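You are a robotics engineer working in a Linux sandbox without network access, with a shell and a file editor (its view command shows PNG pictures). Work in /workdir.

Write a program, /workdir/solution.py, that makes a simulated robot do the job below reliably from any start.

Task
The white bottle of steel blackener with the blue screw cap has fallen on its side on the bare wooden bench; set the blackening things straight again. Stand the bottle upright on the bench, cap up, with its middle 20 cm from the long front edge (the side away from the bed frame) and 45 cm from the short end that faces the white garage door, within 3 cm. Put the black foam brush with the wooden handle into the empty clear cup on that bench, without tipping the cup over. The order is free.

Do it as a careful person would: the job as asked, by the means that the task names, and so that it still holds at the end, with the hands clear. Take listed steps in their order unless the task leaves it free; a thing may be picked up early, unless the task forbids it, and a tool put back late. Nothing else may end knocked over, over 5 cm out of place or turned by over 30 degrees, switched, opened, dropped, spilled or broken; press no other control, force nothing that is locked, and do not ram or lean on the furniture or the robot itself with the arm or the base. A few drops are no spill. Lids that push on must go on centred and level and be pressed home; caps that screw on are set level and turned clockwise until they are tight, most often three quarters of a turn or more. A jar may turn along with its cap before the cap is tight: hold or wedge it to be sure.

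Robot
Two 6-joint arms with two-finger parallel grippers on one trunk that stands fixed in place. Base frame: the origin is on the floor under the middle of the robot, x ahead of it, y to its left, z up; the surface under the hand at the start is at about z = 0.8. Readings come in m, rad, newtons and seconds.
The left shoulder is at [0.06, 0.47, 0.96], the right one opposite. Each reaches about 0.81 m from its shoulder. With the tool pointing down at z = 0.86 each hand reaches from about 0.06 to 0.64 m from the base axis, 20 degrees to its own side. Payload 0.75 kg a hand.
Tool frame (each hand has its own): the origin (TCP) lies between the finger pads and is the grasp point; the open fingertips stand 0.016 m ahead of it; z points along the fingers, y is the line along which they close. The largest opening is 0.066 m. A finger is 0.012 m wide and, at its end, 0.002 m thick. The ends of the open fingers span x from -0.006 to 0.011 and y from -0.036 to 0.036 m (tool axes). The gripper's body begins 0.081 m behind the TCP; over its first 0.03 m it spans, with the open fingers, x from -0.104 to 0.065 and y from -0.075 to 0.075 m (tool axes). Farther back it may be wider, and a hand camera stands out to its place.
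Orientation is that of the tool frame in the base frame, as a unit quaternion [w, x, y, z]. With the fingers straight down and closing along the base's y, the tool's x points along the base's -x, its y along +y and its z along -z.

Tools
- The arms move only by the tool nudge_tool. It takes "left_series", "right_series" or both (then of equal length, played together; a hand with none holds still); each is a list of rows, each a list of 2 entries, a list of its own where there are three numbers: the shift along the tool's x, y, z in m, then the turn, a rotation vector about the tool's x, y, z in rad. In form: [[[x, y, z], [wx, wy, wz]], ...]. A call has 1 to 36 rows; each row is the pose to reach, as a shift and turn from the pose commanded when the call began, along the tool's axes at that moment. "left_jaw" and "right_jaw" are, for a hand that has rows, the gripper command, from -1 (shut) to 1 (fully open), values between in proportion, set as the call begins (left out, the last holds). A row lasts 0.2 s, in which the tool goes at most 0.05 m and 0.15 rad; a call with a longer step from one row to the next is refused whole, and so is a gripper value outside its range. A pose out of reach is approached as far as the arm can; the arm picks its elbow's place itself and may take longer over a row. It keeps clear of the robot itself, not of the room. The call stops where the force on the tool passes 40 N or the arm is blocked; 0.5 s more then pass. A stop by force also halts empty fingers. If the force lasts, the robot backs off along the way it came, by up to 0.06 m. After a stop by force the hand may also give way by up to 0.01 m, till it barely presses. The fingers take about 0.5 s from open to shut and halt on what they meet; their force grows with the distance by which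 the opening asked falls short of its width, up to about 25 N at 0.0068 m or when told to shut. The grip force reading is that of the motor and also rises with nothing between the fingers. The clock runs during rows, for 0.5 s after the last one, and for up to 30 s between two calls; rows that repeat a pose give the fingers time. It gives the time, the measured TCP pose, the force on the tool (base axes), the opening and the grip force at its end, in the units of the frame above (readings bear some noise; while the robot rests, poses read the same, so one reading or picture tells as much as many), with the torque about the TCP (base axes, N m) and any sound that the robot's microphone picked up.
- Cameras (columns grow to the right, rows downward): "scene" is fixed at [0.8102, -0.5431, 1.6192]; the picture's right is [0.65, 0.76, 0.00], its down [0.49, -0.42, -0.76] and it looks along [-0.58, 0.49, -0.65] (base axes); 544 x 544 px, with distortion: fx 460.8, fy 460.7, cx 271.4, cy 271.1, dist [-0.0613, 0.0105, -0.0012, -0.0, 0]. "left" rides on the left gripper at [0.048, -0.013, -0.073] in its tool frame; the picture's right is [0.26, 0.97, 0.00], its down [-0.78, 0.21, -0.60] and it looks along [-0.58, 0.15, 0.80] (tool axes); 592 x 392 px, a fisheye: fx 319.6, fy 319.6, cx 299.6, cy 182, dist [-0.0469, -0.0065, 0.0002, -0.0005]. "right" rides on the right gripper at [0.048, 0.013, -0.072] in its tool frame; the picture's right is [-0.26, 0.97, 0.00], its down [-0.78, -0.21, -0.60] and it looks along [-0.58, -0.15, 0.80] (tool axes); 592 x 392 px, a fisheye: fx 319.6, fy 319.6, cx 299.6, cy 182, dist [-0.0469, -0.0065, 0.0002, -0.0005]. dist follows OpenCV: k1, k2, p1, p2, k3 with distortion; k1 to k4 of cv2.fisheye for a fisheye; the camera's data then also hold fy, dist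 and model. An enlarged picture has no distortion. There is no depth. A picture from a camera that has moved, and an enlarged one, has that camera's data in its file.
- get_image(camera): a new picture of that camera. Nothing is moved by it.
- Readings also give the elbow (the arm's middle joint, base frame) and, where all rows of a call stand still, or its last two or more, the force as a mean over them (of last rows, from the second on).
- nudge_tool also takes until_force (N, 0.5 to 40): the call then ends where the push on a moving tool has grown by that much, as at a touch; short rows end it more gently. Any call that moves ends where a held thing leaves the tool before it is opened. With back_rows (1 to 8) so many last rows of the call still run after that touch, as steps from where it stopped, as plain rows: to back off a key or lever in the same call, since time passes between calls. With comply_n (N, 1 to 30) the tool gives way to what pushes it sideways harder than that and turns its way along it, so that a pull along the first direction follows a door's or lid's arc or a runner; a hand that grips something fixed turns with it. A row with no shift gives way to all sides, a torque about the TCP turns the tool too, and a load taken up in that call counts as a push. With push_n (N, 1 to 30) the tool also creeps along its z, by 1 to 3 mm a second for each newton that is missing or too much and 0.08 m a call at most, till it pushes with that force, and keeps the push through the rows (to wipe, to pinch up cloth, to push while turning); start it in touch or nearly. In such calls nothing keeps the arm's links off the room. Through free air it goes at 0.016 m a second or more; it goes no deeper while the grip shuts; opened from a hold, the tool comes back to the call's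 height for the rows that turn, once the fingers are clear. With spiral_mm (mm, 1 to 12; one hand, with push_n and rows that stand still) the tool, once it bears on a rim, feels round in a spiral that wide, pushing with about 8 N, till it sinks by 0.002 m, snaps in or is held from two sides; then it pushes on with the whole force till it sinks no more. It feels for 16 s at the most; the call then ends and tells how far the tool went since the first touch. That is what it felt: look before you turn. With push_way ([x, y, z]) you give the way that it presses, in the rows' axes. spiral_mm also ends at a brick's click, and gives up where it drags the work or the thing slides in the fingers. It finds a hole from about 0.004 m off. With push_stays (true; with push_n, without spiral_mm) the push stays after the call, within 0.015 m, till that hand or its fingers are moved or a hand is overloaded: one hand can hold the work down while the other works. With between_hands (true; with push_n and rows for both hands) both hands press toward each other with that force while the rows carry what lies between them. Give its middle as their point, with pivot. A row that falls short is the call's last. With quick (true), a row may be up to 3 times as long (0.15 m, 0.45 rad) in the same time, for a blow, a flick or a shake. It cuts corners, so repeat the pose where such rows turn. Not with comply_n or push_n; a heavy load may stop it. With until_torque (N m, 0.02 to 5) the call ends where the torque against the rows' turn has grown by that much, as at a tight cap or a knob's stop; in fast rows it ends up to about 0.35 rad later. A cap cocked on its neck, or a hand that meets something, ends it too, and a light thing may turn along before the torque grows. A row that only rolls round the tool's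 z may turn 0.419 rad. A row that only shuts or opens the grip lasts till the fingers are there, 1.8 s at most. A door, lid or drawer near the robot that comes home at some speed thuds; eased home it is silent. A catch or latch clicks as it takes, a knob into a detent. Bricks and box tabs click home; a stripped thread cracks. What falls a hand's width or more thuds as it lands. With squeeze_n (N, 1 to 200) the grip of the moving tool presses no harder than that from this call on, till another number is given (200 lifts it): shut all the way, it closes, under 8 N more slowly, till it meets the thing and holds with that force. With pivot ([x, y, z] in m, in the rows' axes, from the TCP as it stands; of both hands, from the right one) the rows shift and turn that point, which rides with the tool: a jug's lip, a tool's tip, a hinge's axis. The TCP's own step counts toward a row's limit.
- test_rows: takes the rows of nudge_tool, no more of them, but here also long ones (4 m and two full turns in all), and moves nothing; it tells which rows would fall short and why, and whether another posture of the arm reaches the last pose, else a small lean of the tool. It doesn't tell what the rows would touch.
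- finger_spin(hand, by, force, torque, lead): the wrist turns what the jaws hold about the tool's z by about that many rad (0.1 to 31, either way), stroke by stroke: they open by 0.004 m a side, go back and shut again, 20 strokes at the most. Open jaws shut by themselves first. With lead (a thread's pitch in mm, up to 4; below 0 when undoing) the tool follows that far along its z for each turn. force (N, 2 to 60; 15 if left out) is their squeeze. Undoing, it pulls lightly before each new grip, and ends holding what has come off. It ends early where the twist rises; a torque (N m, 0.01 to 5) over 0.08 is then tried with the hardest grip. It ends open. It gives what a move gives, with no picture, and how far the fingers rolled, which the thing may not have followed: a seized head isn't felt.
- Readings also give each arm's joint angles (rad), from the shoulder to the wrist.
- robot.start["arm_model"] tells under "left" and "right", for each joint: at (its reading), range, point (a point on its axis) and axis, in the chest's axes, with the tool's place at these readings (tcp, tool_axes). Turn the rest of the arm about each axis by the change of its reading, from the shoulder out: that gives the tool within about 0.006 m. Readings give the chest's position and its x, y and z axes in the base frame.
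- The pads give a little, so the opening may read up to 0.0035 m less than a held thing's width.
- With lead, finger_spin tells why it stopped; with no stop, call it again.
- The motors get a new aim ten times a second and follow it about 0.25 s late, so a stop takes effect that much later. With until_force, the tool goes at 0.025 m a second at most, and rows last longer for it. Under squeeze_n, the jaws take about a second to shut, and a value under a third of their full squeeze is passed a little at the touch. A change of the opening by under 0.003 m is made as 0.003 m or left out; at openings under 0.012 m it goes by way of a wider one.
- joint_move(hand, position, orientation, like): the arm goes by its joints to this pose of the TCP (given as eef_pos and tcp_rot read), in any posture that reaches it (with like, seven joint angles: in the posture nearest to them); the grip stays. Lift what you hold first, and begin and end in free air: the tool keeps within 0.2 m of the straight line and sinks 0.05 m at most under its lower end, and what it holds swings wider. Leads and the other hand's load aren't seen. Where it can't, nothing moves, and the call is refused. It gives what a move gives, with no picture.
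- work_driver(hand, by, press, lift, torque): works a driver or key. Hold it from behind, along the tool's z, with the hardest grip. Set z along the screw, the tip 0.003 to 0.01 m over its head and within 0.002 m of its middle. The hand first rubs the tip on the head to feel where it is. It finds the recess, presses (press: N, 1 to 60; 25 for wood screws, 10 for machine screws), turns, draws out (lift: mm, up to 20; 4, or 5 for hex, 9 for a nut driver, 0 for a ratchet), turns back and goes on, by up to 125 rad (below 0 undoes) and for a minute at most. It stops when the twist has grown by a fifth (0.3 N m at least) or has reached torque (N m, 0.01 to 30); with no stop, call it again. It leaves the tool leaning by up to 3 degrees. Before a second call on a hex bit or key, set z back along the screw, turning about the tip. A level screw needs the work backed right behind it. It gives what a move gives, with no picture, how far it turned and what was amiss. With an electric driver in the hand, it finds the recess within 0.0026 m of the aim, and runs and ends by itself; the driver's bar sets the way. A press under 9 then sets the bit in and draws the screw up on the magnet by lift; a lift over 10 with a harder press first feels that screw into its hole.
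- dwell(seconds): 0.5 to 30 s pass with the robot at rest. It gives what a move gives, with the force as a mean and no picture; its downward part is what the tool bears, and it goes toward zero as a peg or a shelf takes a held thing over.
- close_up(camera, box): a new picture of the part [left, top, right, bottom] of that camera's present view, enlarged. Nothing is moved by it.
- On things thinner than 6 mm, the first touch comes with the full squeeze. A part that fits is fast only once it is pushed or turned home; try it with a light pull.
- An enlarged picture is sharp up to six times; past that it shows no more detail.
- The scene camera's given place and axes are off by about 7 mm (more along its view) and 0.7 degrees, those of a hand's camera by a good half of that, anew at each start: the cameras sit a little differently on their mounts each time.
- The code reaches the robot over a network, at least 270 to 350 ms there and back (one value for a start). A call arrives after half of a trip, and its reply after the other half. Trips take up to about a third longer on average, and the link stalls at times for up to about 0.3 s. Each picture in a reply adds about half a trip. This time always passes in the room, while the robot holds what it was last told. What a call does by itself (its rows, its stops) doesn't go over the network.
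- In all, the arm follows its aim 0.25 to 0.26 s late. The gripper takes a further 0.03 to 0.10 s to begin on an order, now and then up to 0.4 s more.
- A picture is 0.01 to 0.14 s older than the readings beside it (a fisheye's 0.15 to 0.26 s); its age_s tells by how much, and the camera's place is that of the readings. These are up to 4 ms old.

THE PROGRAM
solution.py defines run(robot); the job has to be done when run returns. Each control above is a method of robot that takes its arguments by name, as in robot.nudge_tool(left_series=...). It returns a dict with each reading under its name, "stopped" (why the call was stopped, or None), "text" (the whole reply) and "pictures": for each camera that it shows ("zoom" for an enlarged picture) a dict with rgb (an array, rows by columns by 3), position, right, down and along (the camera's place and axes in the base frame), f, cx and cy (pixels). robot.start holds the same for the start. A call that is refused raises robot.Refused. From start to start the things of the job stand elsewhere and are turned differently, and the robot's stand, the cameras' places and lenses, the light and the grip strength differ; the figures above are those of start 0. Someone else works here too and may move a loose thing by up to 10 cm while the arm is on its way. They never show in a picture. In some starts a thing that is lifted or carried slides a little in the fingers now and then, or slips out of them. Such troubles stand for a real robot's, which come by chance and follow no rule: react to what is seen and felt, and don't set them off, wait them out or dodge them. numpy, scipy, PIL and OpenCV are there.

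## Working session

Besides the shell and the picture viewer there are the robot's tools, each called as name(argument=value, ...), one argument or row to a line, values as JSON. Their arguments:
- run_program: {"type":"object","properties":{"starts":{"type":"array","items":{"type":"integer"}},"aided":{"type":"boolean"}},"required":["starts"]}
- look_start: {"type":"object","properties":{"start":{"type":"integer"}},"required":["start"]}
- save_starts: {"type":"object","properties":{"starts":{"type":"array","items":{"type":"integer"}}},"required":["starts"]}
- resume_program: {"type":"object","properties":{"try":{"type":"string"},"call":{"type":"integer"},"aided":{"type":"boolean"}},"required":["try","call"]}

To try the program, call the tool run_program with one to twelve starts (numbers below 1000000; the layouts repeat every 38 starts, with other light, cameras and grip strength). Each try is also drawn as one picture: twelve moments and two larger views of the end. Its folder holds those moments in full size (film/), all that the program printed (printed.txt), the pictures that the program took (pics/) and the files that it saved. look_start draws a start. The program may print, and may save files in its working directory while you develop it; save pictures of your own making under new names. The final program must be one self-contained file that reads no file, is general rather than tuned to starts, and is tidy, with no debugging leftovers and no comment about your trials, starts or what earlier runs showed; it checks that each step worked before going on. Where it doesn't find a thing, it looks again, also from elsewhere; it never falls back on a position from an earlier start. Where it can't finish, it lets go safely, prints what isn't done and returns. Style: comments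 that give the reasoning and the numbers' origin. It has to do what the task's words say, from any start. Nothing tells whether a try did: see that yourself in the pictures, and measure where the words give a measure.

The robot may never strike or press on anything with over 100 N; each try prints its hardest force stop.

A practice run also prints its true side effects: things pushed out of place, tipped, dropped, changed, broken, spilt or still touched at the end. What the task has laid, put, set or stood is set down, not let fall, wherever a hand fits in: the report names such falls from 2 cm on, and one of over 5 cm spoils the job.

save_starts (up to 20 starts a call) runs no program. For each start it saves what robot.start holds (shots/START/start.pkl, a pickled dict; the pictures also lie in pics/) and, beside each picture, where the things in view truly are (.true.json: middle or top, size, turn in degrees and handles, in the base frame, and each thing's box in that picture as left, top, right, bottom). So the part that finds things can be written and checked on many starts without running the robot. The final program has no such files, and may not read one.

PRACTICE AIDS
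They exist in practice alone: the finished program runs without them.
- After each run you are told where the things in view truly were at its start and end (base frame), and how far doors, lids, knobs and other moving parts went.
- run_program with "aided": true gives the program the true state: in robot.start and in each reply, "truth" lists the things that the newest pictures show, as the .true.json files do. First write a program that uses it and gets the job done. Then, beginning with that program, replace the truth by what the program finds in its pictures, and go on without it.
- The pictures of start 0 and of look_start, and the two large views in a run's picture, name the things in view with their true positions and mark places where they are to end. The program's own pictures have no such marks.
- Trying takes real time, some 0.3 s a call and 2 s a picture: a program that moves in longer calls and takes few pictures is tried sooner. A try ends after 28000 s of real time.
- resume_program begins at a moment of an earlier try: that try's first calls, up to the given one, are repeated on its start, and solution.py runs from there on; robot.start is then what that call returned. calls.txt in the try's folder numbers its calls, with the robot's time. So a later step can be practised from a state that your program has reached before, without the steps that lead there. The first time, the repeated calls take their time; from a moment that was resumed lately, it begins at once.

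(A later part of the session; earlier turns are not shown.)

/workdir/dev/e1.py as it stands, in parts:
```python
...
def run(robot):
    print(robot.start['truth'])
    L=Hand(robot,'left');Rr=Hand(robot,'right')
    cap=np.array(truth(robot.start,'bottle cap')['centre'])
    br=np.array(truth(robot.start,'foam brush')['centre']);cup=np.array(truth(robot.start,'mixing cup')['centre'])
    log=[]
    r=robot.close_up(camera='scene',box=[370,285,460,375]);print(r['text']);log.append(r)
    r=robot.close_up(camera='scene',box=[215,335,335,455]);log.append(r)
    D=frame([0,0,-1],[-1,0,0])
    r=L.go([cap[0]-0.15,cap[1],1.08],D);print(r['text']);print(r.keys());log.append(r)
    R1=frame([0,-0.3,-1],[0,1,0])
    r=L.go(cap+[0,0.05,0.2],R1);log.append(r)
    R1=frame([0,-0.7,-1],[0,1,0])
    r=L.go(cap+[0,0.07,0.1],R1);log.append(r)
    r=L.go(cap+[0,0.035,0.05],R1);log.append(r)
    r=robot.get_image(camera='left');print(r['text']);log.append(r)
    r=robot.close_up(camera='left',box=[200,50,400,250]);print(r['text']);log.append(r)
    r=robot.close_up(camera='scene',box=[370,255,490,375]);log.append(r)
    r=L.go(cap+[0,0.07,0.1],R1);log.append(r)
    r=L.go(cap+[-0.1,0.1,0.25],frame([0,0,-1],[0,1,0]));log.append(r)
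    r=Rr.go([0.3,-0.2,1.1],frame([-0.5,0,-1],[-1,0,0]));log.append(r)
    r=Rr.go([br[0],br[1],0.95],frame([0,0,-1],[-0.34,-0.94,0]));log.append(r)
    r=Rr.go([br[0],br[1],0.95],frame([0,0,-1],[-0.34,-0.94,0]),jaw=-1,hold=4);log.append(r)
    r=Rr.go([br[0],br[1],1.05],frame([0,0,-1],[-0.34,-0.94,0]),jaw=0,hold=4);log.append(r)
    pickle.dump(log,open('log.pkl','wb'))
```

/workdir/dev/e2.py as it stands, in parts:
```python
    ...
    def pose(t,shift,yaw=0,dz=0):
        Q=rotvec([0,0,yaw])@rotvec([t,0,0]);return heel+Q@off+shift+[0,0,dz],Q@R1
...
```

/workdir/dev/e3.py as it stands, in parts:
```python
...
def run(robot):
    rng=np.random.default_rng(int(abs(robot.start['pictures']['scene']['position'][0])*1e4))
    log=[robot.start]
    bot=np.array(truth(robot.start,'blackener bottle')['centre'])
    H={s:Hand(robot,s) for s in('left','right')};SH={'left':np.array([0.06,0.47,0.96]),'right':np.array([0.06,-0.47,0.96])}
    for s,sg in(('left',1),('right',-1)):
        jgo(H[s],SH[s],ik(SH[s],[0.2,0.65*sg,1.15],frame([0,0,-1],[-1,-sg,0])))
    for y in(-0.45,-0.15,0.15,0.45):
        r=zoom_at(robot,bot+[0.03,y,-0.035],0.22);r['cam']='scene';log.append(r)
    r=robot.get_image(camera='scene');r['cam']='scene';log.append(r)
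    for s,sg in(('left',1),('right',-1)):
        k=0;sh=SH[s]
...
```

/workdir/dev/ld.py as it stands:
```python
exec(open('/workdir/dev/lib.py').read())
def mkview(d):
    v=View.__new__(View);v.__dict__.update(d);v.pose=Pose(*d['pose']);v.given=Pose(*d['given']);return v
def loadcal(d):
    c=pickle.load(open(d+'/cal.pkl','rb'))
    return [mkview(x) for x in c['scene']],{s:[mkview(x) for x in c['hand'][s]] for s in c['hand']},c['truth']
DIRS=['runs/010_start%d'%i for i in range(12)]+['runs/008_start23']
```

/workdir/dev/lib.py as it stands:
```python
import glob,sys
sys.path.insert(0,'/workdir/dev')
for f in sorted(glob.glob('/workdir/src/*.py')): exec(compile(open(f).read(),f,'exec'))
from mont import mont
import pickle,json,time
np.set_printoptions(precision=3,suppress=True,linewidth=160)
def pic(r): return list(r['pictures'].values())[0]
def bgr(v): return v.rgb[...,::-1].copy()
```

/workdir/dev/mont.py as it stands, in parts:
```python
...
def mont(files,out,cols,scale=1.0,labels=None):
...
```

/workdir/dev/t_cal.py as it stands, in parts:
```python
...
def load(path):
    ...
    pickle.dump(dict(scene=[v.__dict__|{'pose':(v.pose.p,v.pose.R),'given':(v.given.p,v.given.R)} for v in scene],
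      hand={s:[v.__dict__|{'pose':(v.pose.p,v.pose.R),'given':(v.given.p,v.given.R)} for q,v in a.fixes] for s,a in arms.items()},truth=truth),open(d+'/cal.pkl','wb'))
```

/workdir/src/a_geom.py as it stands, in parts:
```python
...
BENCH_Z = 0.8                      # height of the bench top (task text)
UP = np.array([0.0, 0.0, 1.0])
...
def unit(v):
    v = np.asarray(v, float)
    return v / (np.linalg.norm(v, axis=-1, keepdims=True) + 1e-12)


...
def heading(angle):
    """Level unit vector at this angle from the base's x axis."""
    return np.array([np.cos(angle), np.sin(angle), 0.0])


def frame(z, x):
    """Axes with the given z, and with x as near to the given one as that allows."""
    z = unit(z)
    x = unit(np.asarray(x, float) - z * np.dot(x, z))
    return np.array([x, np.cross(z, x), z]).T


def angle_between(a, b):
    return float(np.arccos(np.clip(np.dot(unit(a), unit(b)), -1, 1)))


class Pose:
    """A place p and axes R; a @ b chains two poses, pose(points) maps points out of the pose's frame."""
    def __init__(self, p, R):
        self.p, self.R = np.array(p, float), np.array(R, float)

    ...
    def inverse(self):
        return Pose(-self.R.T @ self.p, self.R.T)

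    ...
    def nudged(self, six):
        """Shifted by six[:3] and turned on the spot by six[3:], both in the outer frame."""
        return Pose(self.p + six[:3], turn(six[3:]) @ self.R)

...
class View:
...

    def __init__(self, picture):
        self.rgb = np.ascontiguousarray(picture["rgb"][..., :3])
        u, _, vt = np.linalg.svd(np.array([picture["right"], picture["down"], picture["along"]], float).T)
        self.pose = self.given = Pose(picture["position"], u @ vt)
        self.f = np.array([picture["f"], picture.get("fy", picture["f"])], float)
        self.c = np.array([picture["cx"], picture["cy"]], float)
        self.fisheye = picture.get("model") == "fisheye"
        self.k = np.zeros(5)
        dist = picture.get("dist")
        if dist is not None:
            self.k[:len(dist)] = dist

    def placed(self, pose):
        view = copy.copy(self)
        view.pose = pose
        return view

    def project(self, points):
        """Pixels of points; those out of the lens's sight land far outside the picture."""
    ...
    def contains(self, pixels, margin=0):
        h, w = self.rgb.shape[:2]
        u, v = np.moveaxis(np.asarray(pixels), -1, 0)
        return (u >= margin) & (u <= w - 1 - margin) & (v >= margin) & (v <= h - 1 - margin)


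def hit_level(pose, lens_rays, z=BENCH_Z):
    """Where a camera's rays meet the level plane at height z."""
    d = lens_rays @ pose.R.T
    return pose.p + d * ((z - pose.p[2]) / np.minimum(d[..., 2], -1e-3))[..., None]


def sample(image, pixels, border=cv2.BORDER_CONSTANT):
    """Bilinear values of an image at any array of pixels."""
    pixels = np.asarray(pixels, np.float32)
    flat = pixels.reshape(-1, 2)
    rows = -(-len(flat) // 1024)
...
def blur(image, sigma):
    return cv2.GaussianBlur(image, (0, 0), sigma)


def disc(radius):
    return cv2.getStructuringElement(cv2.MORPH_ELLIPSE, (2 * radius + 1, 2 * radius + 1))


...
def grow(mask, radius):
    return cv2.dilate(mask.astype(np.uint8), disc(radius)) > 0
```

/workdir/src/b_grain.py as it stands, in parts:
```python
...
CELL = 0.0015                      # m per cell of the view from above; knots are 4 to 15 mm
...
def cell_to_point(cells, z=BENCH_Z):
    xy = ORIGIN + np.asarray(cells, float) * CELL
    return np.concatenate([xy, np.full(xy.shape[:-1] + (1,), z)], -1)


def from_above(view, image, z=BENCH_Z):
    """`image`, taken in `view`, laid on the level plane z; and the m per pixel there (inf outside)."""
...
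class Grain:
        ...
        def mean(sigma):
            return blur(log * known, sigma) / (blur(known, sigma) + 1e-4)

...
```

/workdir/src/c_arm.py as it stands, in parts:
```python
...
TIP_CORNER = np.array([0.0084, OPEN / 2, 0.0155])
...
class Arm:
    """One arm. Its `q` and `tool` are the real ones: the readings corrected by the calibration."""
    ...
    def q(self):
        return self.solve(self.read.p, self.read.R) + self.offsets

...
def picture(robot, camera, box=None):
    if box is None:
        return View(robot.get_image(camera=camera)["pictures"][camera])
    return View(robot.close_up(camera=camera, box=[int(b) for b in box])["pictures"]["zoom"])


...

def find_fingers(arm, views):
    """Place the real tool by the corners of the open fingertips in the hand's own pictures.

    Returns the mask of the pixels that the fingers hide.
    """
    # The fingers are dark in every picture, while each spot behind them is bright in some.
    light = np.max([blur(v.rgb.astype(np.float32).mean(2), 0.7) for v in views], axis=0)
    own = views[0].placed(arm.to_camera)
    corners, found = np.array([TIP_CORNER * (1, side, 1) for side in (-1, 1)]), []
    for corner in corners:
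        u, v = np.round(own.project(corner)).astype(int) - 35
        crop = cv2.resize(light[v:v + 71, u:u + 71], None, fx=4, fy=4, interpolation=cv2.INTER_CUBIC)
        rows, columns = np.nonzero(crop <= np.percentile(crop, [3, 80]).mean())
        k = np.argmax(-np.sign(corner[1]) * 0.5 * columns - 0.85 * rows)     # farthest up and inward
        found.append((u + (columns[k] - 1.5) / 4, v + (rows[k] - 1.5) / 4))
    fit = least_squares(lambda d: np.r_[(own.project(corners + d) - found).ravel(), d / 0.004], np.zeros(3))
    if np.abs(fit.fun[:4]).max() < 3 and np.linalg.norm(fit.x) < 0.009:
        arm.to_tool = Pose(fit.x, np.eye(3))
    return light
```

View /workdir/dev/o.png

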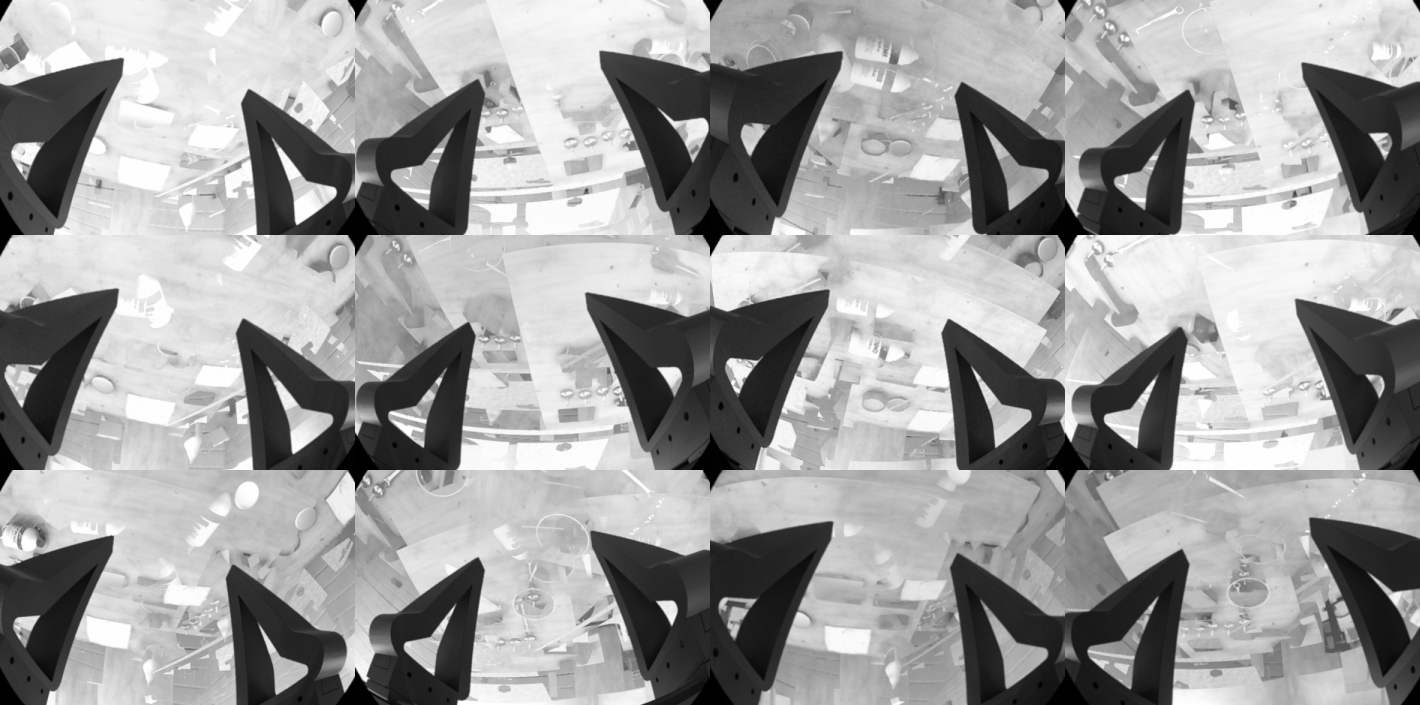

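```bash
cd /workdir && python - <<'E'
import re
s=open('src/c_arm.py').read()
i=s.index('def find_fingers')
s=s[:i]+'''def find_fingers(arm, views):
    """Note which pixels the open fingers hide, and place the real tool by their tips' corners."""
    # The fingers are dark in every picture, while each spot behind them is bright in some.
    light = np.max([blur(v.rgb.astype(np.float32).mean(2), 0.7) for v in views], axis=0)
    own = views[0].placed(arm.to_camera)
    corners, found = np.array([TIP_CORNER * (1, side, 1) for side in (-1, 1)]), []
    arm.hidden = grow(light < 0.4 * np.percentile(light, 70), 4)
    for corner in corners:
        u, v = np.round(own.project(corner)).astype(int) - 35
        crop = cv2.resize(light[v:v + 71, u:u + 71], None, fx=4, fy=4, interpolation=cv2.INTER_CUBIC)
        parts = ndimage.label(crop <= np.percentile(crop, [3, 50]) @ (0.6, 0.4))[0]
        rows, columns = np.nonzero(parts == np.bincount(parts[parts > 0]).argmax())
        k = np.argmax(-np.sign(corner[1]) * 0.5 * columns - 0.85 * rows)     # farthest up and inward
        found.append((u + (columns[k] - 1.5) / 4, v + (rows[k] - 1.5) / 4))
    fit = least_squares(lambda d: np.r_[(own.project(corners + d) - found).ravel(), d / 0.004], np.zeros(3))
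    if np.abs(fit.fun[:4]).max() < 3 and np.linalg.norm(fit.x) < 0.009:
        arm.to_tool = Pose(fit.x, np.eye(3))
    arm.dbg=(fit,found,light,own.project(corners))
'''
open('src/c_arm.py','w').write(s)
s=open('dev/t_cal.py').read()
s=s.replace("truth=truth),","truth=truth,arms={s:dict(offsets=a.offsets,cam=(a.to_camera.p,a.to_camera.R),q=[q for q,v in a.fixes]) for s,a in arms.items()}),")
open('dev/t_cal.py','w').write(s)
E
export OMP_NUM_THREADS=1; (python dev/t_cal.py runs/010_start{0,1,2,3,4,5} > /tmp/a.txt 2>&1 & python dev/t_cal.py runs/010_start{6,7,8,9,10,11} runs/008_start23 > /tmp/b.txt 2>&1; wait)
cat >> dev/ld.py <<'E'
class R: pass
def loadarms(d):
    c=pickle.load(open(d+'/cal.pkl','rb'));r=R();r.start=pickle.load(open(d+'/log.pkl','rb'))[0][2]
    out={}
    for s,x in c['arms'].items():
        a=Arm(r,s);a.offsets=x['offsets'];a.to_camera=Pose(*x['cam']);a.fixes=list(zip(x['q'],[mkview(v) for v in c['hand'][s]]));out[s]=a
    return out
E
python - <<'E'
exec(open('dev/ld.py').read())
ims=[]
for d in DIRS:
    for s,a in loadarms(d).items():
        find_fingers(a,[v for q,v in a.fixes]);fit,found,light,pred=a.dbg
        print(d[-7:],s,(fit.x*1e3).round(1),fit.fun[:4].round(1))
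        if np.abs(fit.fun[:4]).max()>2:
          for f,p in zip(found,pred):
            u,v=np.round(p).astype(int)-35
            im=cv2.cvtColor(cv2.resize(light[v:v+71,u:u+71],None,fx=3,fy=3).astype(np.uint8),cv2.COLOR_GRAY2BGR)
            cv2.circle(im,tuple(np.round((np.array(f)-(u,v))*3+1).astype(int)),3,(0,0,255));cv2.circle(im,(106,106),3,(0,255,0));ims.append(im)
if ims:mont(ims[:12],'dev/o.png',6,1)
E
```

```text
_start0 left [ 0.1 -0.  -0.6] [-0.   0.2  0.  -0.2]
_start0 right [1.1 1.3 0.6] [-0.  -0.1  0.   0.1]
_start1 left [ 0.7 -0.4  0.3] [-0.   0.1  0.  -0.1]
_start1 right [-0.  1. -0.] [-0.2 -0.7  0.1  0.7]
_start2 left [-0.3  0.1 -2.9] [ 0.1  0.1 -0.1 -0.1]
_start2 right [0.4 0.3 0.1] [-0.1 -0.5  0.1  0.4]
_start3 left [0.3 0.1 0.1] [-0.1  0.7  0.2 -0.7]
_start3 right [-0.1  0.5 -0.2] [-0.2 -0.6  0.1  0.5]
_start4 left [-0.5  0.1 -0.2] [-0.   0.1  0.  -0.1]
_start4 right [ 0.6  0.5 -1.9] [-0.3 -1.4  0.2  1.3]
_start5 left [-0.7  0.5 -2.7] [ 0.1 -0.1 -0.1  0.1]
_start5 right [-1.5 -0.9  0.6] [-0.5 -1.3  0.3  1.2]
_start6 left [ 0.4 -0.1  0.7] [-0.3  1.4  0.4 -1.5]
_start6 right [ 0.2  0.5 -0.7] [-0.1 -0.2  0.   0.2]
_start7 left [0.7 0.  0. ] [-0.   0.1  0.  -0.1]
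_start7 right [-0.2  0.8 -1.8] [-0.1 -0.6  0.   0.5]
_start8 left [0.5 0.1 0.2] [ 0.  -0.1 -0.   0.1]
_start8 right [-0.   0.9 -0.9] [-0.2 -0.8  0.1  0.7]
_start9 left [-0.3  0.1 -0.9] [-0.2  1.2  0.3 -1.3]
_start9 right [ 0.1  0.9 -1.9] [-0.1 -0.7  0.1  0.7]
start10 left [ 0.4  0.  -3. ] [-0.2  1.3  0.3 -1.4]
start10 right [ 0.8  0.5 -3.8] [-0.1 -0.9  0.   0.8]
start11 left [ 0.1  0.2 -2.4] [ 0.   0.1 -0.  -0.2]
start11 right [ 0.3  0.8 -1.7] [ 0.1  0.1 -0.1 -0.1]
start23 left [ 0.5  0.1 -1.7] [-0.1  0.8  0.2 -0.9]
start23 right [ 1.   0.7 -1.8] [ 0.1  0.1 -0.1 -0.1]
```

```bash
cd /workdir && sed -i '/arm.dbg=/d' src/c_arm.py && cat > dev/t_col.py <<'E'
exec(open('/workdir/dev/ld.py').read())
def wood_of(v):
    g=np.stack(np.meshgrid(np.arange(0.2,0.9,0.005),np.arange(-0.6,0.8,0.005),[0.8]),-1).reshape(-1,3)
    uv=v.project(g);c=sample(v.rgb,uv[v.contains(uv,2)]).astype(float)
    l=c.mean(1);c=c[l>0.75*np.percentile(l,85)]
    return np.median(c,0)
ims=[]
for d in DIRS:
    sc,h,tr=loadcal(d)
    print(d[-7:],wood_of(sc[2]).round(),[wood_of(v).round().astype(int).tolist() for v in (h['left'][1],h['left'][3],h['right'][1],h['right'][3])])
for d,k in (('runs/010_start3',1),('runs/010_start9',2),('runs/010_start1',1)):
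    sc,h,tr=loadcal(d)
    for v in (sc[2],h['left'][k],h['right'][k+1]):
        w=wood_of(v);x=blur(v.rgb.astype(np.float32),0.7)+4
        L=np.log(x[...,2]/x[...,0]*w[0]/w[2])
        ims+= [bgr(v)[:392],cv2.applyColorMap(np.clip(L*200+60,0,255).astype(np.uint8),cv2.COLORMAP_TURBO)[:392]]
mont(ims,'dev/o.png',6,0.5)
E
python dev/t_col.py
```

```text
_start0 [193. 170. 138.] [[253, 228, 186], [252, 228, 187], [241, 227, 188], [198, 180, 145]]
_start1 [195. 175. 146.] [[198, 176, 151], [187, 167, 145], [243, 216, 183], [204, 179, 151]]
_start2 [185. 163. 134.] [[249, 223, 186], [236, 212, 178], [225, 205, 171], [194, 173, 143]]
_start3 [176. 160. 140.] [[229, 218, 191], [179, 170, 150], [238, 220, 192], [219, 200, 172]]
_start4 [179. 156. 126.] [[246, 215, 175], [232, 202, 166], [216, 192, 158], [188, 165, 136]]
_start5 [220. 192. 150.] [[245, 232, 191], [245, 216, 171], [255, 255, 245], [250, 239, 205]]
_start6 [210. 185. 152.] [[221, 210, 183], [213, 190, 157], [255, 254, 225], [235, 215, 176]]
_start7 [203. 174. 139.] [[223, 196, 161], [212, 185, 153], [232, 254, 228], [189, 209, 175]]
_start8 [199. 196. 171.] [[230, 212, 177], [224, 208, 175], [229, 213, 178], [241, 219, 181]]
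_start9 [174. 152. 123.] [[221, 195, 158], [208, 184, 149], [222, 198, 160], [220, 193, 156]]
start10 [148. 132. 112.] [[190, 175, 151], [173, 160, 140], [191, 171, 144], [172, 153, 128]]
start11 [234. 200. 154.] [[228, 197, 150], [228, 197, 150], [254, 252, 200], [236, 211, 163]]
start23 [207. 183. 148.] [[197, 177, 146], [207, 181, 148], [255, 255, 227], [250, 235, 198]]
```

View /workdir/dev/o.png

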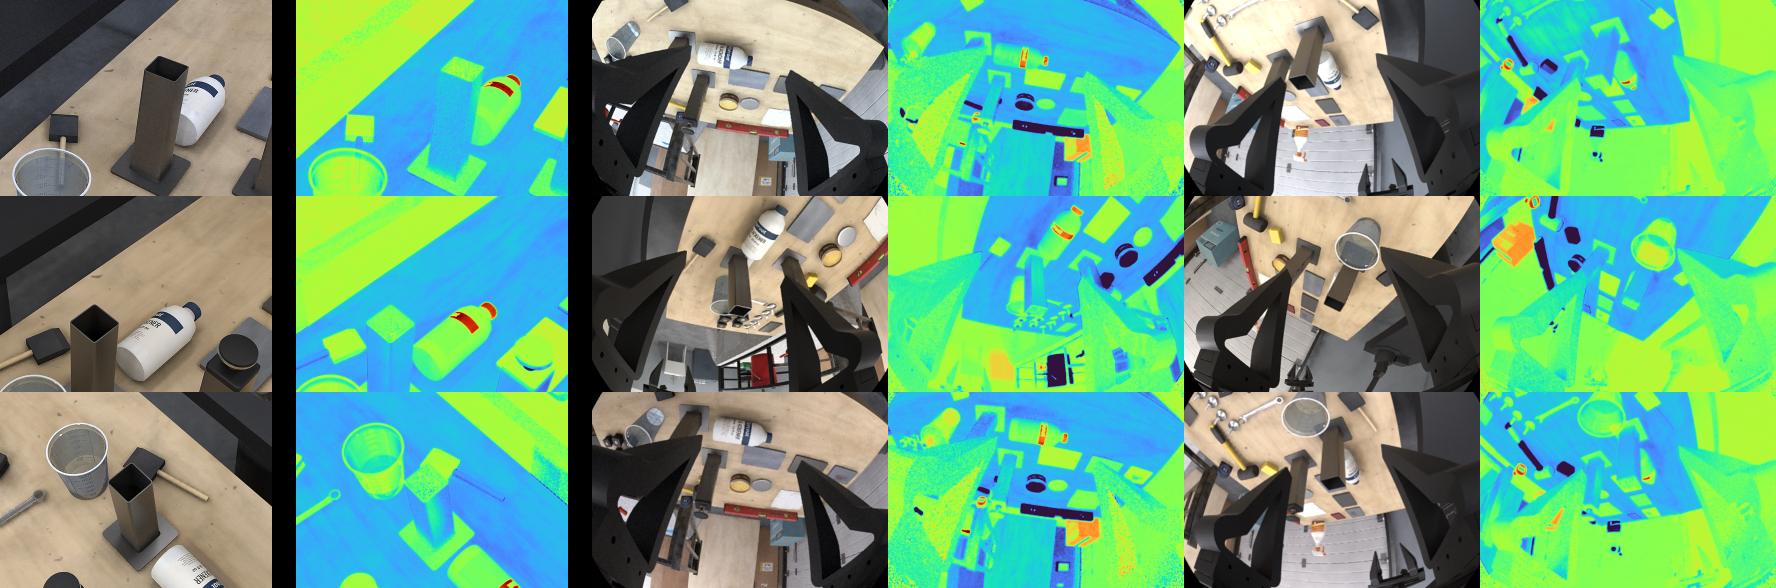

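```bash
cd /workdir && cat > dev/t_shape.py <<'E'
exec(open('/workdir/dev/ld.py').read())
ims=[]
def cut(v,c,a,n=None,L=0.11,W=0.05,res=0.0004):
    ray=unit(c-v.pose.p);n=unit(np.cross(a,ray)) if n is None else n
    s,t=np.meshgrid(np.arange(-L,L,res),np.arange(-W,W,res))
    im=sample(v.rgb,v.project(c+s[...,None]*a+t[...,None]*n))[...,::-1].copy()
    for k in range(-10,11):
        x=int((L+k*0.01)/res);cv2.line(im,(x,0),(x,12 if k%5 else 25),(0,0,255),1)
    for k in range(-4,5):
        y=int((W+k*0.01)/res);cv2.line(im,(0,y),(12 if k else 25,y),(0,0,255),1)
    return im
for d,k in (('runs/010_start9',2),('runs/008_start23',3),('runs/010_start1',3)):
    sc,h,tr=loadcal(d);b=tr['blackener bottle'][0];c=np.array(b['centre']);a=np.array([0,1.,0])
    ims+=[cut(sc[k],c,a),cut(h['left'][1],c,a)]
    b=tr['foam brush'][0];c=np.array(b['centre']);a=heading(np.radians(b['yaw']))
    ims.append(cut(sc[1 if d[-2:]!='t1' else 2],c,a,np.cross(UP,a)))
    print(b)
mont(ims,'dev/o.png',3,1)
E
python dev/t_shape.py
```

```text
{'name': 'foam brush', 'centre': [0.372, -0.129, 0.808], 'size': [0.175, 0.05, 0.016], 'yaw': 75.0, 'tilt': 0, 'foot_top_z': [0.8, 0.816]}
{'name': 'foam brush', 'centre': [0.294, -0.103, 0.808], 'size': [0.175, 0.05, 0.016], 'yaw': -108.0, 'tilt': 0, 'foot_top_z': [0.8, 0.816]}
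{'name': 'foam brush', 'centre': [0.353, 0.008, 0.808], 'size': [0.175, 0.05, 0.016], 'yaw': -75.0, 'tilt': 0, 'foot_top_z': [0.8, 0.816]}
```

View /workdir/dev/o.png

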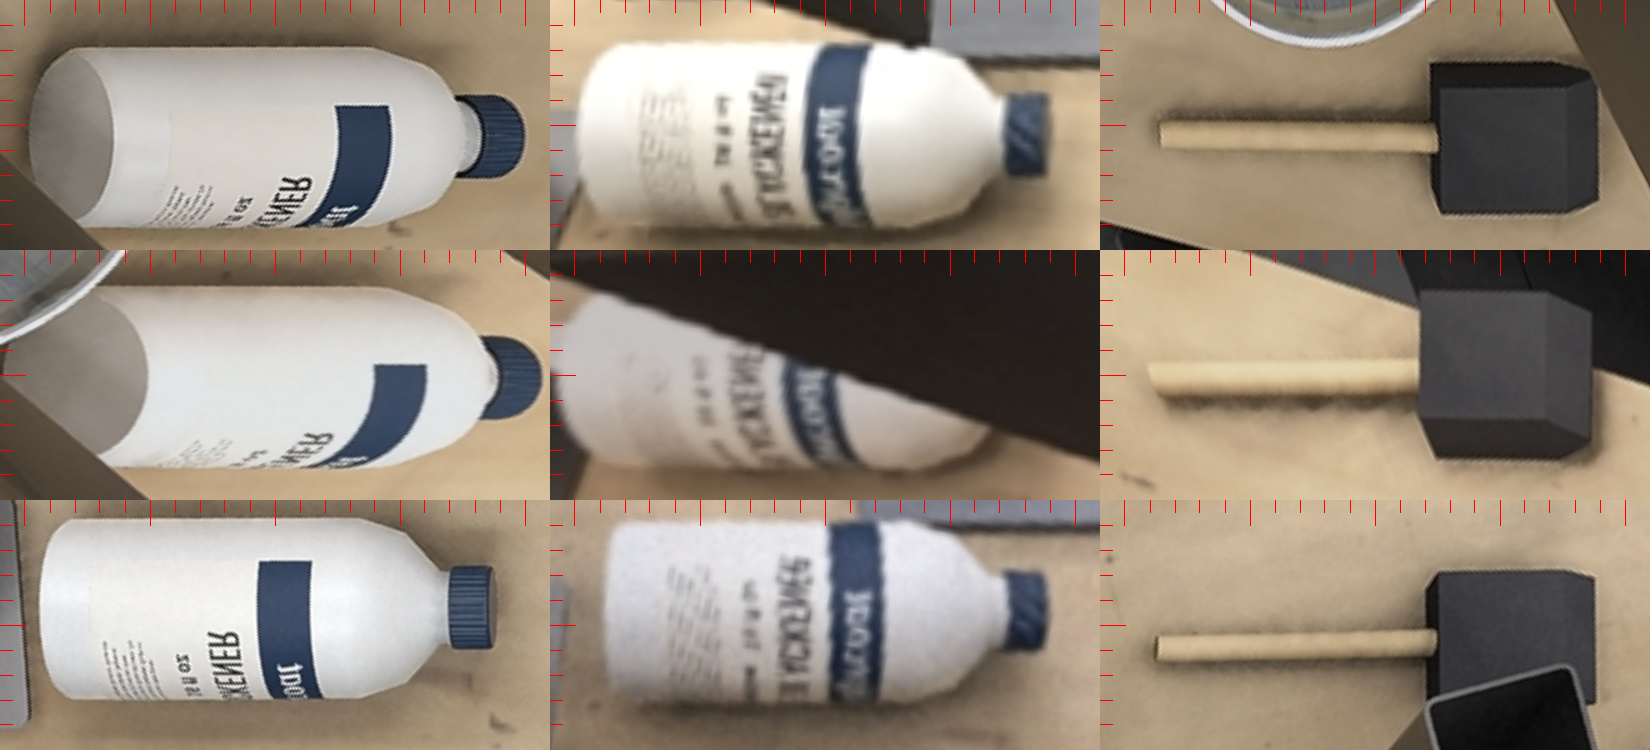

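```bash
cd /workdir && cat > src/d_things.py <<'E'


# ------------------------------------------------------- finding the things

def ramp(x, zero, one):
    return np.clip((x - zero) / (one - zero), 0, 1)


def colours(view):
    """Maps of what each pixel looks like, judged against the wood in the same picture.

    That cancels exposure and colour cast. In log(blue / red) wood is 0, things without a
    colour lie near 0.27 and the bottle's cap above 0.6.
    """
    if view.maps:
        return view.maps
    rgb = blur(view.rgb.astype(np.float32), 0.6) + 4
    pixels = view.project(cell_to_point(np.stack(np.mgrid[30:500:4, 100:1030:4], -1)))
    top = sample(rgb, pixels[view.contains(pixels, 2)]) if view.contains(pixels, 2).any() else rgb.reshape(-1, 3)
    top = top[top.sum(1) >= 0.7 * np.percentile(top.sum(1), 90)]
    top = top[top[:, 2] / top[:, 0] <= np.percentile(top[:, 2] / top[:, 0], 60)]      # leaves the bottle out
    rgb /= np.median(top, axis=0)
    light, tint = rgb.mean(2), np.log(rgb[..., 2] / rgb[..., 0])
    wood = ramp(np.abs(tint + 0.02), 0.17, 0.11) * ramp(light, 0.5, 0.62)
    view.maps.update(
        wood=wood,
        white=ramp(tint, 0.05, 0.17) * ramp(light, 0.45, 0.7) * ramp(tint, 0.6, 0.45),
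        blue=ramp(tint, 0.42, 0.62),
        black=ramp(light, 0.65, 0.45) * ramp(tint, 0.02, 0.14) * ramp(tint, 0.65, 0.5),
        rim=np.log(np.maximum(rgb[..., 2], 0.6)) / 0.2,
        dowel=np.where(wood > 0.1, (np.log(light) - 0.5 * tint) / 0.12, np.nan).astype(np.float32))
    return view.maps


def revolved(profile, n=24):
    """Corners of a round body about z, from (z, radius) pairs."""
    return np.array([r * heading(a) + z * UP for z, r in profile for a in np.arange(n) * 2 * np.pi / n])


def edge_probes(corners, eye, reach):
    """Pairs of points just inside and outside a convex body's outline as seen from `eye`."""
    middle = corners.mean(0)
    seen = (corners - eye) @ frame(middle - eye, (0.6, 0.8, 0.1))
    loop = corners[cv2.convexHull((100 * seen[:, :2] / seen[:, 2:]).astype(np.float32), returnPoints=False)[:, 0]]
    loop = np.vstack([loop, loop[:1]])
    along = np.r_[0, np.cumsum(np.linalg.norm(np.cross(np.diff(loop, axis=0), unit(middle - eye)), axis=1))]
    marks = (np.arange(36) + 0.5) / 36 * along[-1]
    points = np.stack([np.interp(marks, along, c) for c in loop.T], -1)
    k = np.searchsorted(along, marks)
    out = unit(np.cross(loop[k] - loop[k - 1], points - eye))
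    out *= np.sign(((points - middle) * out).sum(1))[:, None]
    return np.array([points - reach * out, points + reach * out])


def ridge_probes(line, eye, reach):
    """Triples of points on and to both sides of a thin line as seen from `eye`."""
    side = unit(np.cross(np.gradient(line, axis=0), line - eye))
    return np.array([line, line - reach * side, line + reach * side])


def contrast(view, colour, points):
    """How well probes (..., 2 or 3, n, 3) in the base frame fit a picture, from -1 to 1 each; 0 if unseen."""
    pixels = view.project(points)
    values = np.moveaxis(sample(colours(view)[colour], pixels), -2, 0)
    if len(values) == 2:
        fit = values[0] - values[1]
    elif colour == "rim":
        fit = np.clip(values[0] - np.maximum(values[1], values[2]), -0.3, 1)
    else:                          # the light shades one side of the handle more than the other
        fit = np.clip(np.nan_to_num(values[0] - 0.7 * np.maximum(values[1], values[2])
                                    - 0.3 * np.minimum(values[1], values[2])), -0.3, 1)
    return fit * view.shows(pixels).all(-2)


# The shapes are measured in calibrated close-ups. The bottle's and the brush's frames have their
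# origin in the end that is gripped, z toward the other end, and x up when they lie on the bench.
BOTTLE_RADIUS, BOTTLE_LENGTH = 0.035, 0.163                  # length from the cap's middle to the heel
BOTTLE_PROFILE = [(0.014, 0.016), (0.026, 0.029), (0.044, 0.0357), (BOTTLE_LENGTH, 0.0357)]
CAP_WIDTH = 0.033
HANDLE_LENGTH, HANDLE_WIDTH, BRUSH_LENGTH = 0.110, 0.010, 0.175
FOAM = np.array([(x * t, y, z) for z, t in ((HANDLE_LENGTH, 0.008), (0.160, 0.008), (BRUSH_LENGTH, 0.002))
                 for x in (-1, 1) for y in (-0.025, 0.025)])
CUP_HEIGHT, CUP_RIM, CUP_FOOT = 0.124, 0.050, 0.036          # height and the two radii

# Each part: its colour map, its corners or centre line, and for lines the width that is probed.
BOTTLE = [("blue", revolved([(-0.008, CAP_WIDTH / 2), (0.008, CAP_WIDTH / 2)]), None),
          ("white", revolved(BOTTLE_PROFILE), None)]
BRUSH = [("black", FOAM, None),
         ("dowel", np.outer(np.linspace(0.002, HANDLE_LENGTH - 0.004, 24), UP), HANDLE_WIDTH / 2 + 0.001)]
CUP = [("rim", revolved([(CUP_HEIGHT - 0.001, CUP_RIM - 0.001)], 48), 0.004)]

SLIDE = np.array([0.012, 0.012, 0, 0, 0, 0])                 # ways a thing may differ from a guess
SLIDE_AND_TURN = np.array([0.010, 0.010, 0, 0, 0, 0.08])


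def marks(shape, poses, views, reach, around=None):
    """Mean contrast [part, view, pose] of a shape at several poses, with outlines as from `around`."""
    p, R = np.array([q.p for q in poses]), np.array([q.R for q in poses])
    out = np.zeros((len(shape), len(views), len(poses)))
    for j, view in enumerate(views):
        eye = (around or poses[0]).inverse()(view.pose.p)
        least = 1.2 * np.linalg.norm(eye) / view.f[0]         # probes closer than a pixel see only blur
        for i, (colour, body, width) in enumerate(shape):
            probes = (edge_probes(body, eye, max(reach, least)) if width is None
                      else ridge_probes(body, eye, max(width, 1.5 * least)))
            points = p[:, None, None] + np.einsum("hij,knj->hkni", R, probes)
            out[i, j] = contrast(view, colour, points).mean(-1)
    return out


def fit_shape(shape, pose, views, doubt, pivot=0.0):
    """The pose near a guess whose outlines best fit the pictures, and each part's mark in each.

    Samples are drawn ever closer round the best ones so far, which needs no clean outline.
    Turns go about the point `pivot` m along the shape's axis.
    """
    views = [v for v in views if v.shows(v.project(pose(np.vstack([body for _, body, _ in shape])))).any()]
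    if not views:
        return pose, np.zeros((len(shape), 1))
    rng = np.random.default_rng(0)
    back = Pose(-pivot * UP, np.eye(3))
    centre, mean, root = pose @ back.inverse(), np.zeros(6), np.eye(6)
    for reach in (0.008, 0.008, 0.005, 0.005, 0.003, 0.003, 0.002, 0.0015, 0.0015, 0.0015):
        tries = np.vstack([mean, mean + rng.normal(size=(160, 6)) @ root.T]) * (doubt > 0)
        poses = [centre.nudged(x * doubt) @ back for x in tries]
        # Squares let the pictures with a free view count most; the guess only breaks ties.
        got = marks(shape, poses, views, reach)
        score = (got * np.abs(got) + 0.3 * got).sum((0, 1)) - 0.004 * (tries ** 2).sum(1)
        best = tries[np.argsort(-score)[:16]]
        mean = best.mean(0)
        root = np.linalg.cholesky(0.75 * np.cov(best.T) + 0.25 * root @ root.T + 1e-5 * np.eye(6))
    pose = centre.nudged(mean * doubt) @ back
    return pose, marks(shape, [pose], views, 0.003)[..., 0]


def spots(views, colour, z, kernel, count):
    """Places at height z where the pictures, seen from above, best match a round pattern.

    `kernel` maps the distance from the middle to a weight.
    """
    radius = np.hypot(*np.mgrid[-44:45, -44:45]) * CELL
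    weights = kernel(radius).astype(np.float32)
    total, seen = 0, 0.7
    for view in views:
        image = colours(view)[colour]
        shown = from_above(view, view.open_pixels().astype(np.float32), z)[0]
        top = from_above(view, image, z)[0]
        if colour == "rim":
            top = np.clip(cv2.morphologyEx(top, cv2.MORPH_TOPHAT, disc(3)), 0, 1)
        total, seen = total + top * shown, seen + shown
    match = cv2.filter2D(total / seen, -1, weights / weights[weights > 0].sum())
    peaks = np.argwhere((match == cv2.dilate(match, disc(12))) & (match > 0.05))
    places = cell_to_point(peaks[np.argsort(-match[tuple(peaks.T)])], z)
    return places[places[:, 0] < 0.85][:count]               # farther things are beyond the arms


def lying(place, direction):
    return Pose(place, frame(heading(direction), UP))


def standing(place, direction=0.0):
    """The bottle upright on the bench at place[:2]."""
    return Pose([place[0], place[1], BENCH_Z + BOTTLE_LENGTH], frame(-UP, heading(direction)))


def is_upright(pose, within=0.2):
    return angle_between(pose.R[:, 2], -UP) < within


def sureness(got):
    """How surely a shape is seen: its weakest part's mark, in the pictures that show it best."""
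    best = -np.sort(-got, axis=1)[:, :2]
    return float((best @ ((0.6, 0.4) if best.shape[1] == 2 else (1,))).min())


def best_fit(shape, guesses, views, doubt, pivot=0.0):
    """The guess that fits best after refining, and its sureness."""
    fits = [fit_shape(shape, guess, views, doubt(guess), pivot) for guess in guesses]
    return max(((pose, sureness(got)) for pose, got in fits), key=lambda fit: fit[1], default=(None, 0.0))


def find_bottle(views, guesses=None):
    """The bottle lying or standing: a blue cap with the white body next to it or under it."""
    if guesses is None:
        def cap(r):
            return (r < 0.012) - 0.1 * ((r > 0.024) & (r < 0.036))

        guesses = [lying(place, a) for place in spots(views, "blue", BENCH_Z + BOTTLE_RADIUS, cap, 5)
                   for a in np.radians(np.arange(0, 360, 12))]
        guesses += [standing(place) for place in spots(views, "blue", BENCH_Z + BOTTLE_LENGTH, cap, 4)]
        guesses = sorted(guesses, key=lambda g: -marks(BOTTLE, [g], views, 0.009).sum())[:3]
    return best_fit(BOTTLE, guesses, views, lambda g: SLIDE if is_upright(g) else SLIDE_AND_TURN, 0.03)


def find_brush(views, guesses=None):
    """The brush lying flat: a black patch of the foam's size with a pale round handle on it."""
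    if guesses is None:
        def foam(r):
            return (r < 0.024) - 0.25 * ((r > 0.046) & (r < 0.06))

        found, middle = [], (HANDLE_LENGTH + BRUSH_LENGTH) / 2
        for place in spots(views, "black", BENCH_Z + 0.008, foam, 8):
            for sector in np.radians(np.arange(0, 360, 2)).reshape(12, -1):
                poses = [lying(place - middle * heading(a) + off * heading(a + np.pi / 2), a)
                         for a in sector for off in (-0.008, -0.004, 0, 0.004, 0.008)]
                got = marks(BRUSH, poses, views, 0.008, poses[len(poses) // 2]).clip(0).sum(1)
                score = got[1] * np.sqrt(got[0])
                found.append((score.max(), poses[score.argmax()]))
        guesses = [pose for _, pose in sorted(found, key=lambda f: -f[0])[:3]]
    return best_fit(BRUSH, guesses, views, lambda g: SLIDE_AND_TURN * 0.6, 0.1)


def find_cup(views, guesses=None):
    """The cup standing: its rolled rim is a thin bright ring at one height in every picture."""
    if guesses is None:
        def ring(r):
            return np.exp(-((r - CUP_RIM + 0.001) / 0.002) ** 2)

        guesses = [Pose(place - CUP_HEIGHT * UP, np.eye(3)) for place in spots(views, "rim", BENCH_Z + CUP_HEIGHT, ring, 3)]
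    return best_fit(CUP, guesses, views, lambda g: SLIDE * 0.4 + (0, 0, 0.002, 0, 0, 0))
E
python - <<'E'
s=open('/workdir/src/a_geom.py').read()
s=s.replace('''    def __init__(self, picture):
        self.rgb = np.ascontiguousarray(picture["rgb"][..., :3])
''','''    def __init__(self, picture):
        self.rgb = np.ascontiguousarray(picture["rgb"][..., :3])
        self.maps = {}                 # colour maps, made when first needed
        self.hidden = None             # pixels that the robot's own fingers cover
''')
s=s.replace('''        return (u >= margin) & (u <= w - 1 - margin) & (v >= margin) & (v <= h - 1 - margin)
''','''        return (u >= margin) & (u <= w - 1 - margin) & (v >= margin) & (v <= h - 1 - margin)

    def open_pixels(self):
        return np.ones(self.rgb.shape[:2], bool) if self.hidden is None else ~self.hidden

    def shows(self, pixels):
        """Whether pixels lie in the picture and beside the fingers."""
        inside = self.contains(pixels, 1)
        if self.hidden is None:
            return inside
        u, v = np.moveaxis(np.round(pixels).astype(int), -1, 0) * inside
        return inside & ~self.hidden[v, u]
''')
open('/workdir/src/a_geom.py','w').write(s)
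s=open('/workdir/dev/ld.py').read()
s=s.replace("v.given=Pose(*d['given']);return v","v.given=Pose(*d['given']);v.maps={};v.hidden=None;return v")
s+='''
def loadviews(d):
    sc,h,tr=loadcal(d);A=loadarms(d);views=list(sc[1:])
    for a in A.values():
        vs=[v for q,v in a.fixes];find_fingers(a,vs)
        for v in vs:v.hidden=a.hidden
        views+=vs
    return views,A,tr,sc
def draw(v,shape,pose,im=None,col=(0,0,255),k=1):
    im=bgr(v) if im is None else im
    eye=pose.inverse()(v.pose.p)
    for c,b,w in shape:
        P=edge_probes(b,eye,0)[0] if w is None else b
        for u in v.project(pose(P)):cv2.circle(im,tuple(np.round(u*k).astype(int)),1,col,-1)
    return im
'''
open('/workdir/dev/ld.py','w').write(s)
E
cat > dev/t_find.py <<'E'
exec(open('/workdir/dev/ld.py').read())
for d in [DIRS[int(i)] for i in sys.argv[1:]]:
    views,A,tr,sc=loadviews(d);o=[d[-7:]]
    t=time.time();p,s=find_bottle(views);b=tr['blackener bottle'][0]
    o+=['bottle %.2f'%s,((p((0,0,0.079))-b['centre'])*1e3).round(1),'%.1f'%np.degrees(np.arctan2(p.R[0,2],-p.R[1,2])),'t%.1f'%(time.time()-t)]
    t=time.time();p,s=find_brush(views);b=tr['foam brush'][0]
    o+=['| brush %.2f'%s,((p((0,0,0.0875))-b['centre'])*1e3).round(1),'%.1f'%((np.degrees(np.arctan2(p.R[1,2],p.R[0,2]))-b['yaw']+180)%360-180),'t%.1f'%(time.time()-t)]
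    t=time.time();p,s=find_cup(views);b=tr['mixing cup'][0]
    o+=['| cup %.2f'%s,((p((0,0,0.062))-b['centre'])*1e3).round(1),'t%.1f'%(time.time()-t)]
    print(*o)
E
export OMP_NUM_THREADS=1; (python dev/t_find.py 0 1 2 3 4 5 > /tmp/a.txt 2>&1 & python dev/t_find.py 6 7 8 9 10 11 12 > /tmp/b.txt 2>&1; wait); cat /tmp/a.txt /tmp/b.txt
```

```text
_start0 bottle 0.47 [-3.7  6.3  0. ] 1.2 t1.9 | brush 0.63 [0.5 1.2 0. ] 0.4 t2.4 | cup 0.47 [4.4 7.2 1.4] t0.7
_start1 bottle 0.76 [ 7.4 -0.   0. ] 0.2 t1.7 | brush 0.72 [7.8 2.7 0. ] -1.6 t2.6 | cup 0.52 [2.4 0.1 1.5] t1.0
_start2 bottle 0.62 [ 0.7 -6.5  0. ] 0.3 t1.9 | brush 0.89 [-0.3 -6.8  0. ] -1.1 t2.5 | cup 0.41 [-5.  -6.1  1.9] t0.8
_start3 bottle 0.55 [ 8.5 -3.9  0. ] 0.5 t2.2 | brush 0.93 [ 8.  -3.2  0. ] -0.0 t2.5 | cup 0.41 [ 4.7 -2.7  1.9] t0.9
_start4 bottle 0.55 [-0.2  5.6  0. ] 0.8 t2.0 | brush 0.77 [4.7 3.6 0. ] -0.4 t2.3 | cup 0.46 [4.6 8.  1.7] t0.8
_start5 bottle 0.45 [ 0.2 -6.   0. ] -0.1 t1.7 | brush 0.77 [-4.  -5.2  0. ] 0.3 t2.6 | cup 0.39 [-6.9 -7.2  1.5] t0.9
_start6 bottle 0.62 [ 1.3 -6.6  0. ] -0.2 t2.1 | brush 0.65 [-2.2 -5.   0. ] 0.1 t2.6 | cup 0.53 [-1.2 -2.   1.8] t0.8
_start7 bottle 0.35 [3.1 9.9 0. ] 0.6 t2.1 | brush 0.89 [7.8 7.  0. ] -0.5 t2.4 | cup 0.50 [1.8 7.3 0.7] t0.8
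_start8 bottle 0.58 [-0.5  0.3  0. ] -0.2 t1.9 | brush 0.85 [-3.1  2.4  0. ] 0.1 t2.4 | cup 0.51 [-3.   4.   1.9] t0.9
_start9 bottle 0.55 [-4.8  4.5  0. ] -0.1 t1.9 | brush 0.91 [-4.2  2.3  0. ] 0.3 t2.6 | cup 0.61 [-8.1  4.5  2.1] t1.0
start10 bottle 0.61 [1.6 7.8 0. ] 1.1 t2.1 | brush 0.78 [7.8 2.5 0. ] 2.7 t2.4 | cup 0.38 [9.4 9.4 2.3] t0.8
start11 bottle 0.38 [-0.   1.5  0. ] 1.1 t1.8 | brush 0.87 [ 1.6 -1.1  0. ] 0.8 t2.5 | cup 0.37 [-1.6  1.4  2.3] t0.8
start23 bottle 0.35 [0.4 2.4 0. ] 1.0 t2.2 | brush 0.48 [-0.3  1.5  0. ] -0.3 t2.6 | cup 0.44 [-2.2  2.6  1.9] t0.7
```

```bash
cd /workdir && sed -i 's/(CUP_HEIGHT - 0.001, CUP_RIM - 0.001)/(CUP_HEIGHT + 0.001, CUP_RIM - 0.001)/' src/d_things.py && cat > dev/t_find2.py <<'E'
exec(open('/workdir/dev/ld.py').read())
ims=[]
for d in [DIRS[i] for i in (7,12,11)]:
    views,A,tr,sc=loadviews(d)
    p,s=find_bottle(views);got=marks(BOTTLE,[p],views,0.003)[...,0];print(got.round(2))
    for j in np.argsort(-got.sum(0))[:3]:
        v=views[j];u=v.project(p((0,0,0.06)));r=int(0.12*v.f[0]/np.linalg.norm(p.p-v.pose.p));k=300/(2*r)
        m=colours(v)
        for im in (bgr(v),(np.dstack([m['blue'],m['white'],m['black']])*255).astype(np.uint8)):
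            im=draw(v,BOTTLE,p,cv2.resize(im,None,fx=k,fy=k),k=k);ims.append(cv2.getRectSubPix(im,(300,300),tuple(u*k)))
mont(ims,'dev/o.png',6,0.9)
E
python dev/t_find2.py
```

```text
[[ 0.    0.07  0.14  0.    0.17  0.    0.48  0.    0.    0.06 -0.05  0.    0.  ]
 [ 0.3   0.58  0.58  0.12  0.28  0.46  0.79  0.    0.    0.16  0.56  0.19  0.  ]]
[[ 0.    0.31  0.32  0.24  0.    0.2   0.    0.38  0.    0.    0.    0.    0.13 -0.    0.  ]
 [ 0.04  0.54  0.57  0.73  0.16  0.49  0.27  0.76  0.    0.    0.    0.14  0.24  0.27  0.  ]]
[[ 0.    0.21  0.25  0.    0.24  0.    0.47  0.    0.    0.   -0.04  0.    0.  ]
 [ 0.33  0.52  0.15  0.11  0.17  0.58  0.66  0.    0.    0.14  0.69  0.24  0.  ]]
```

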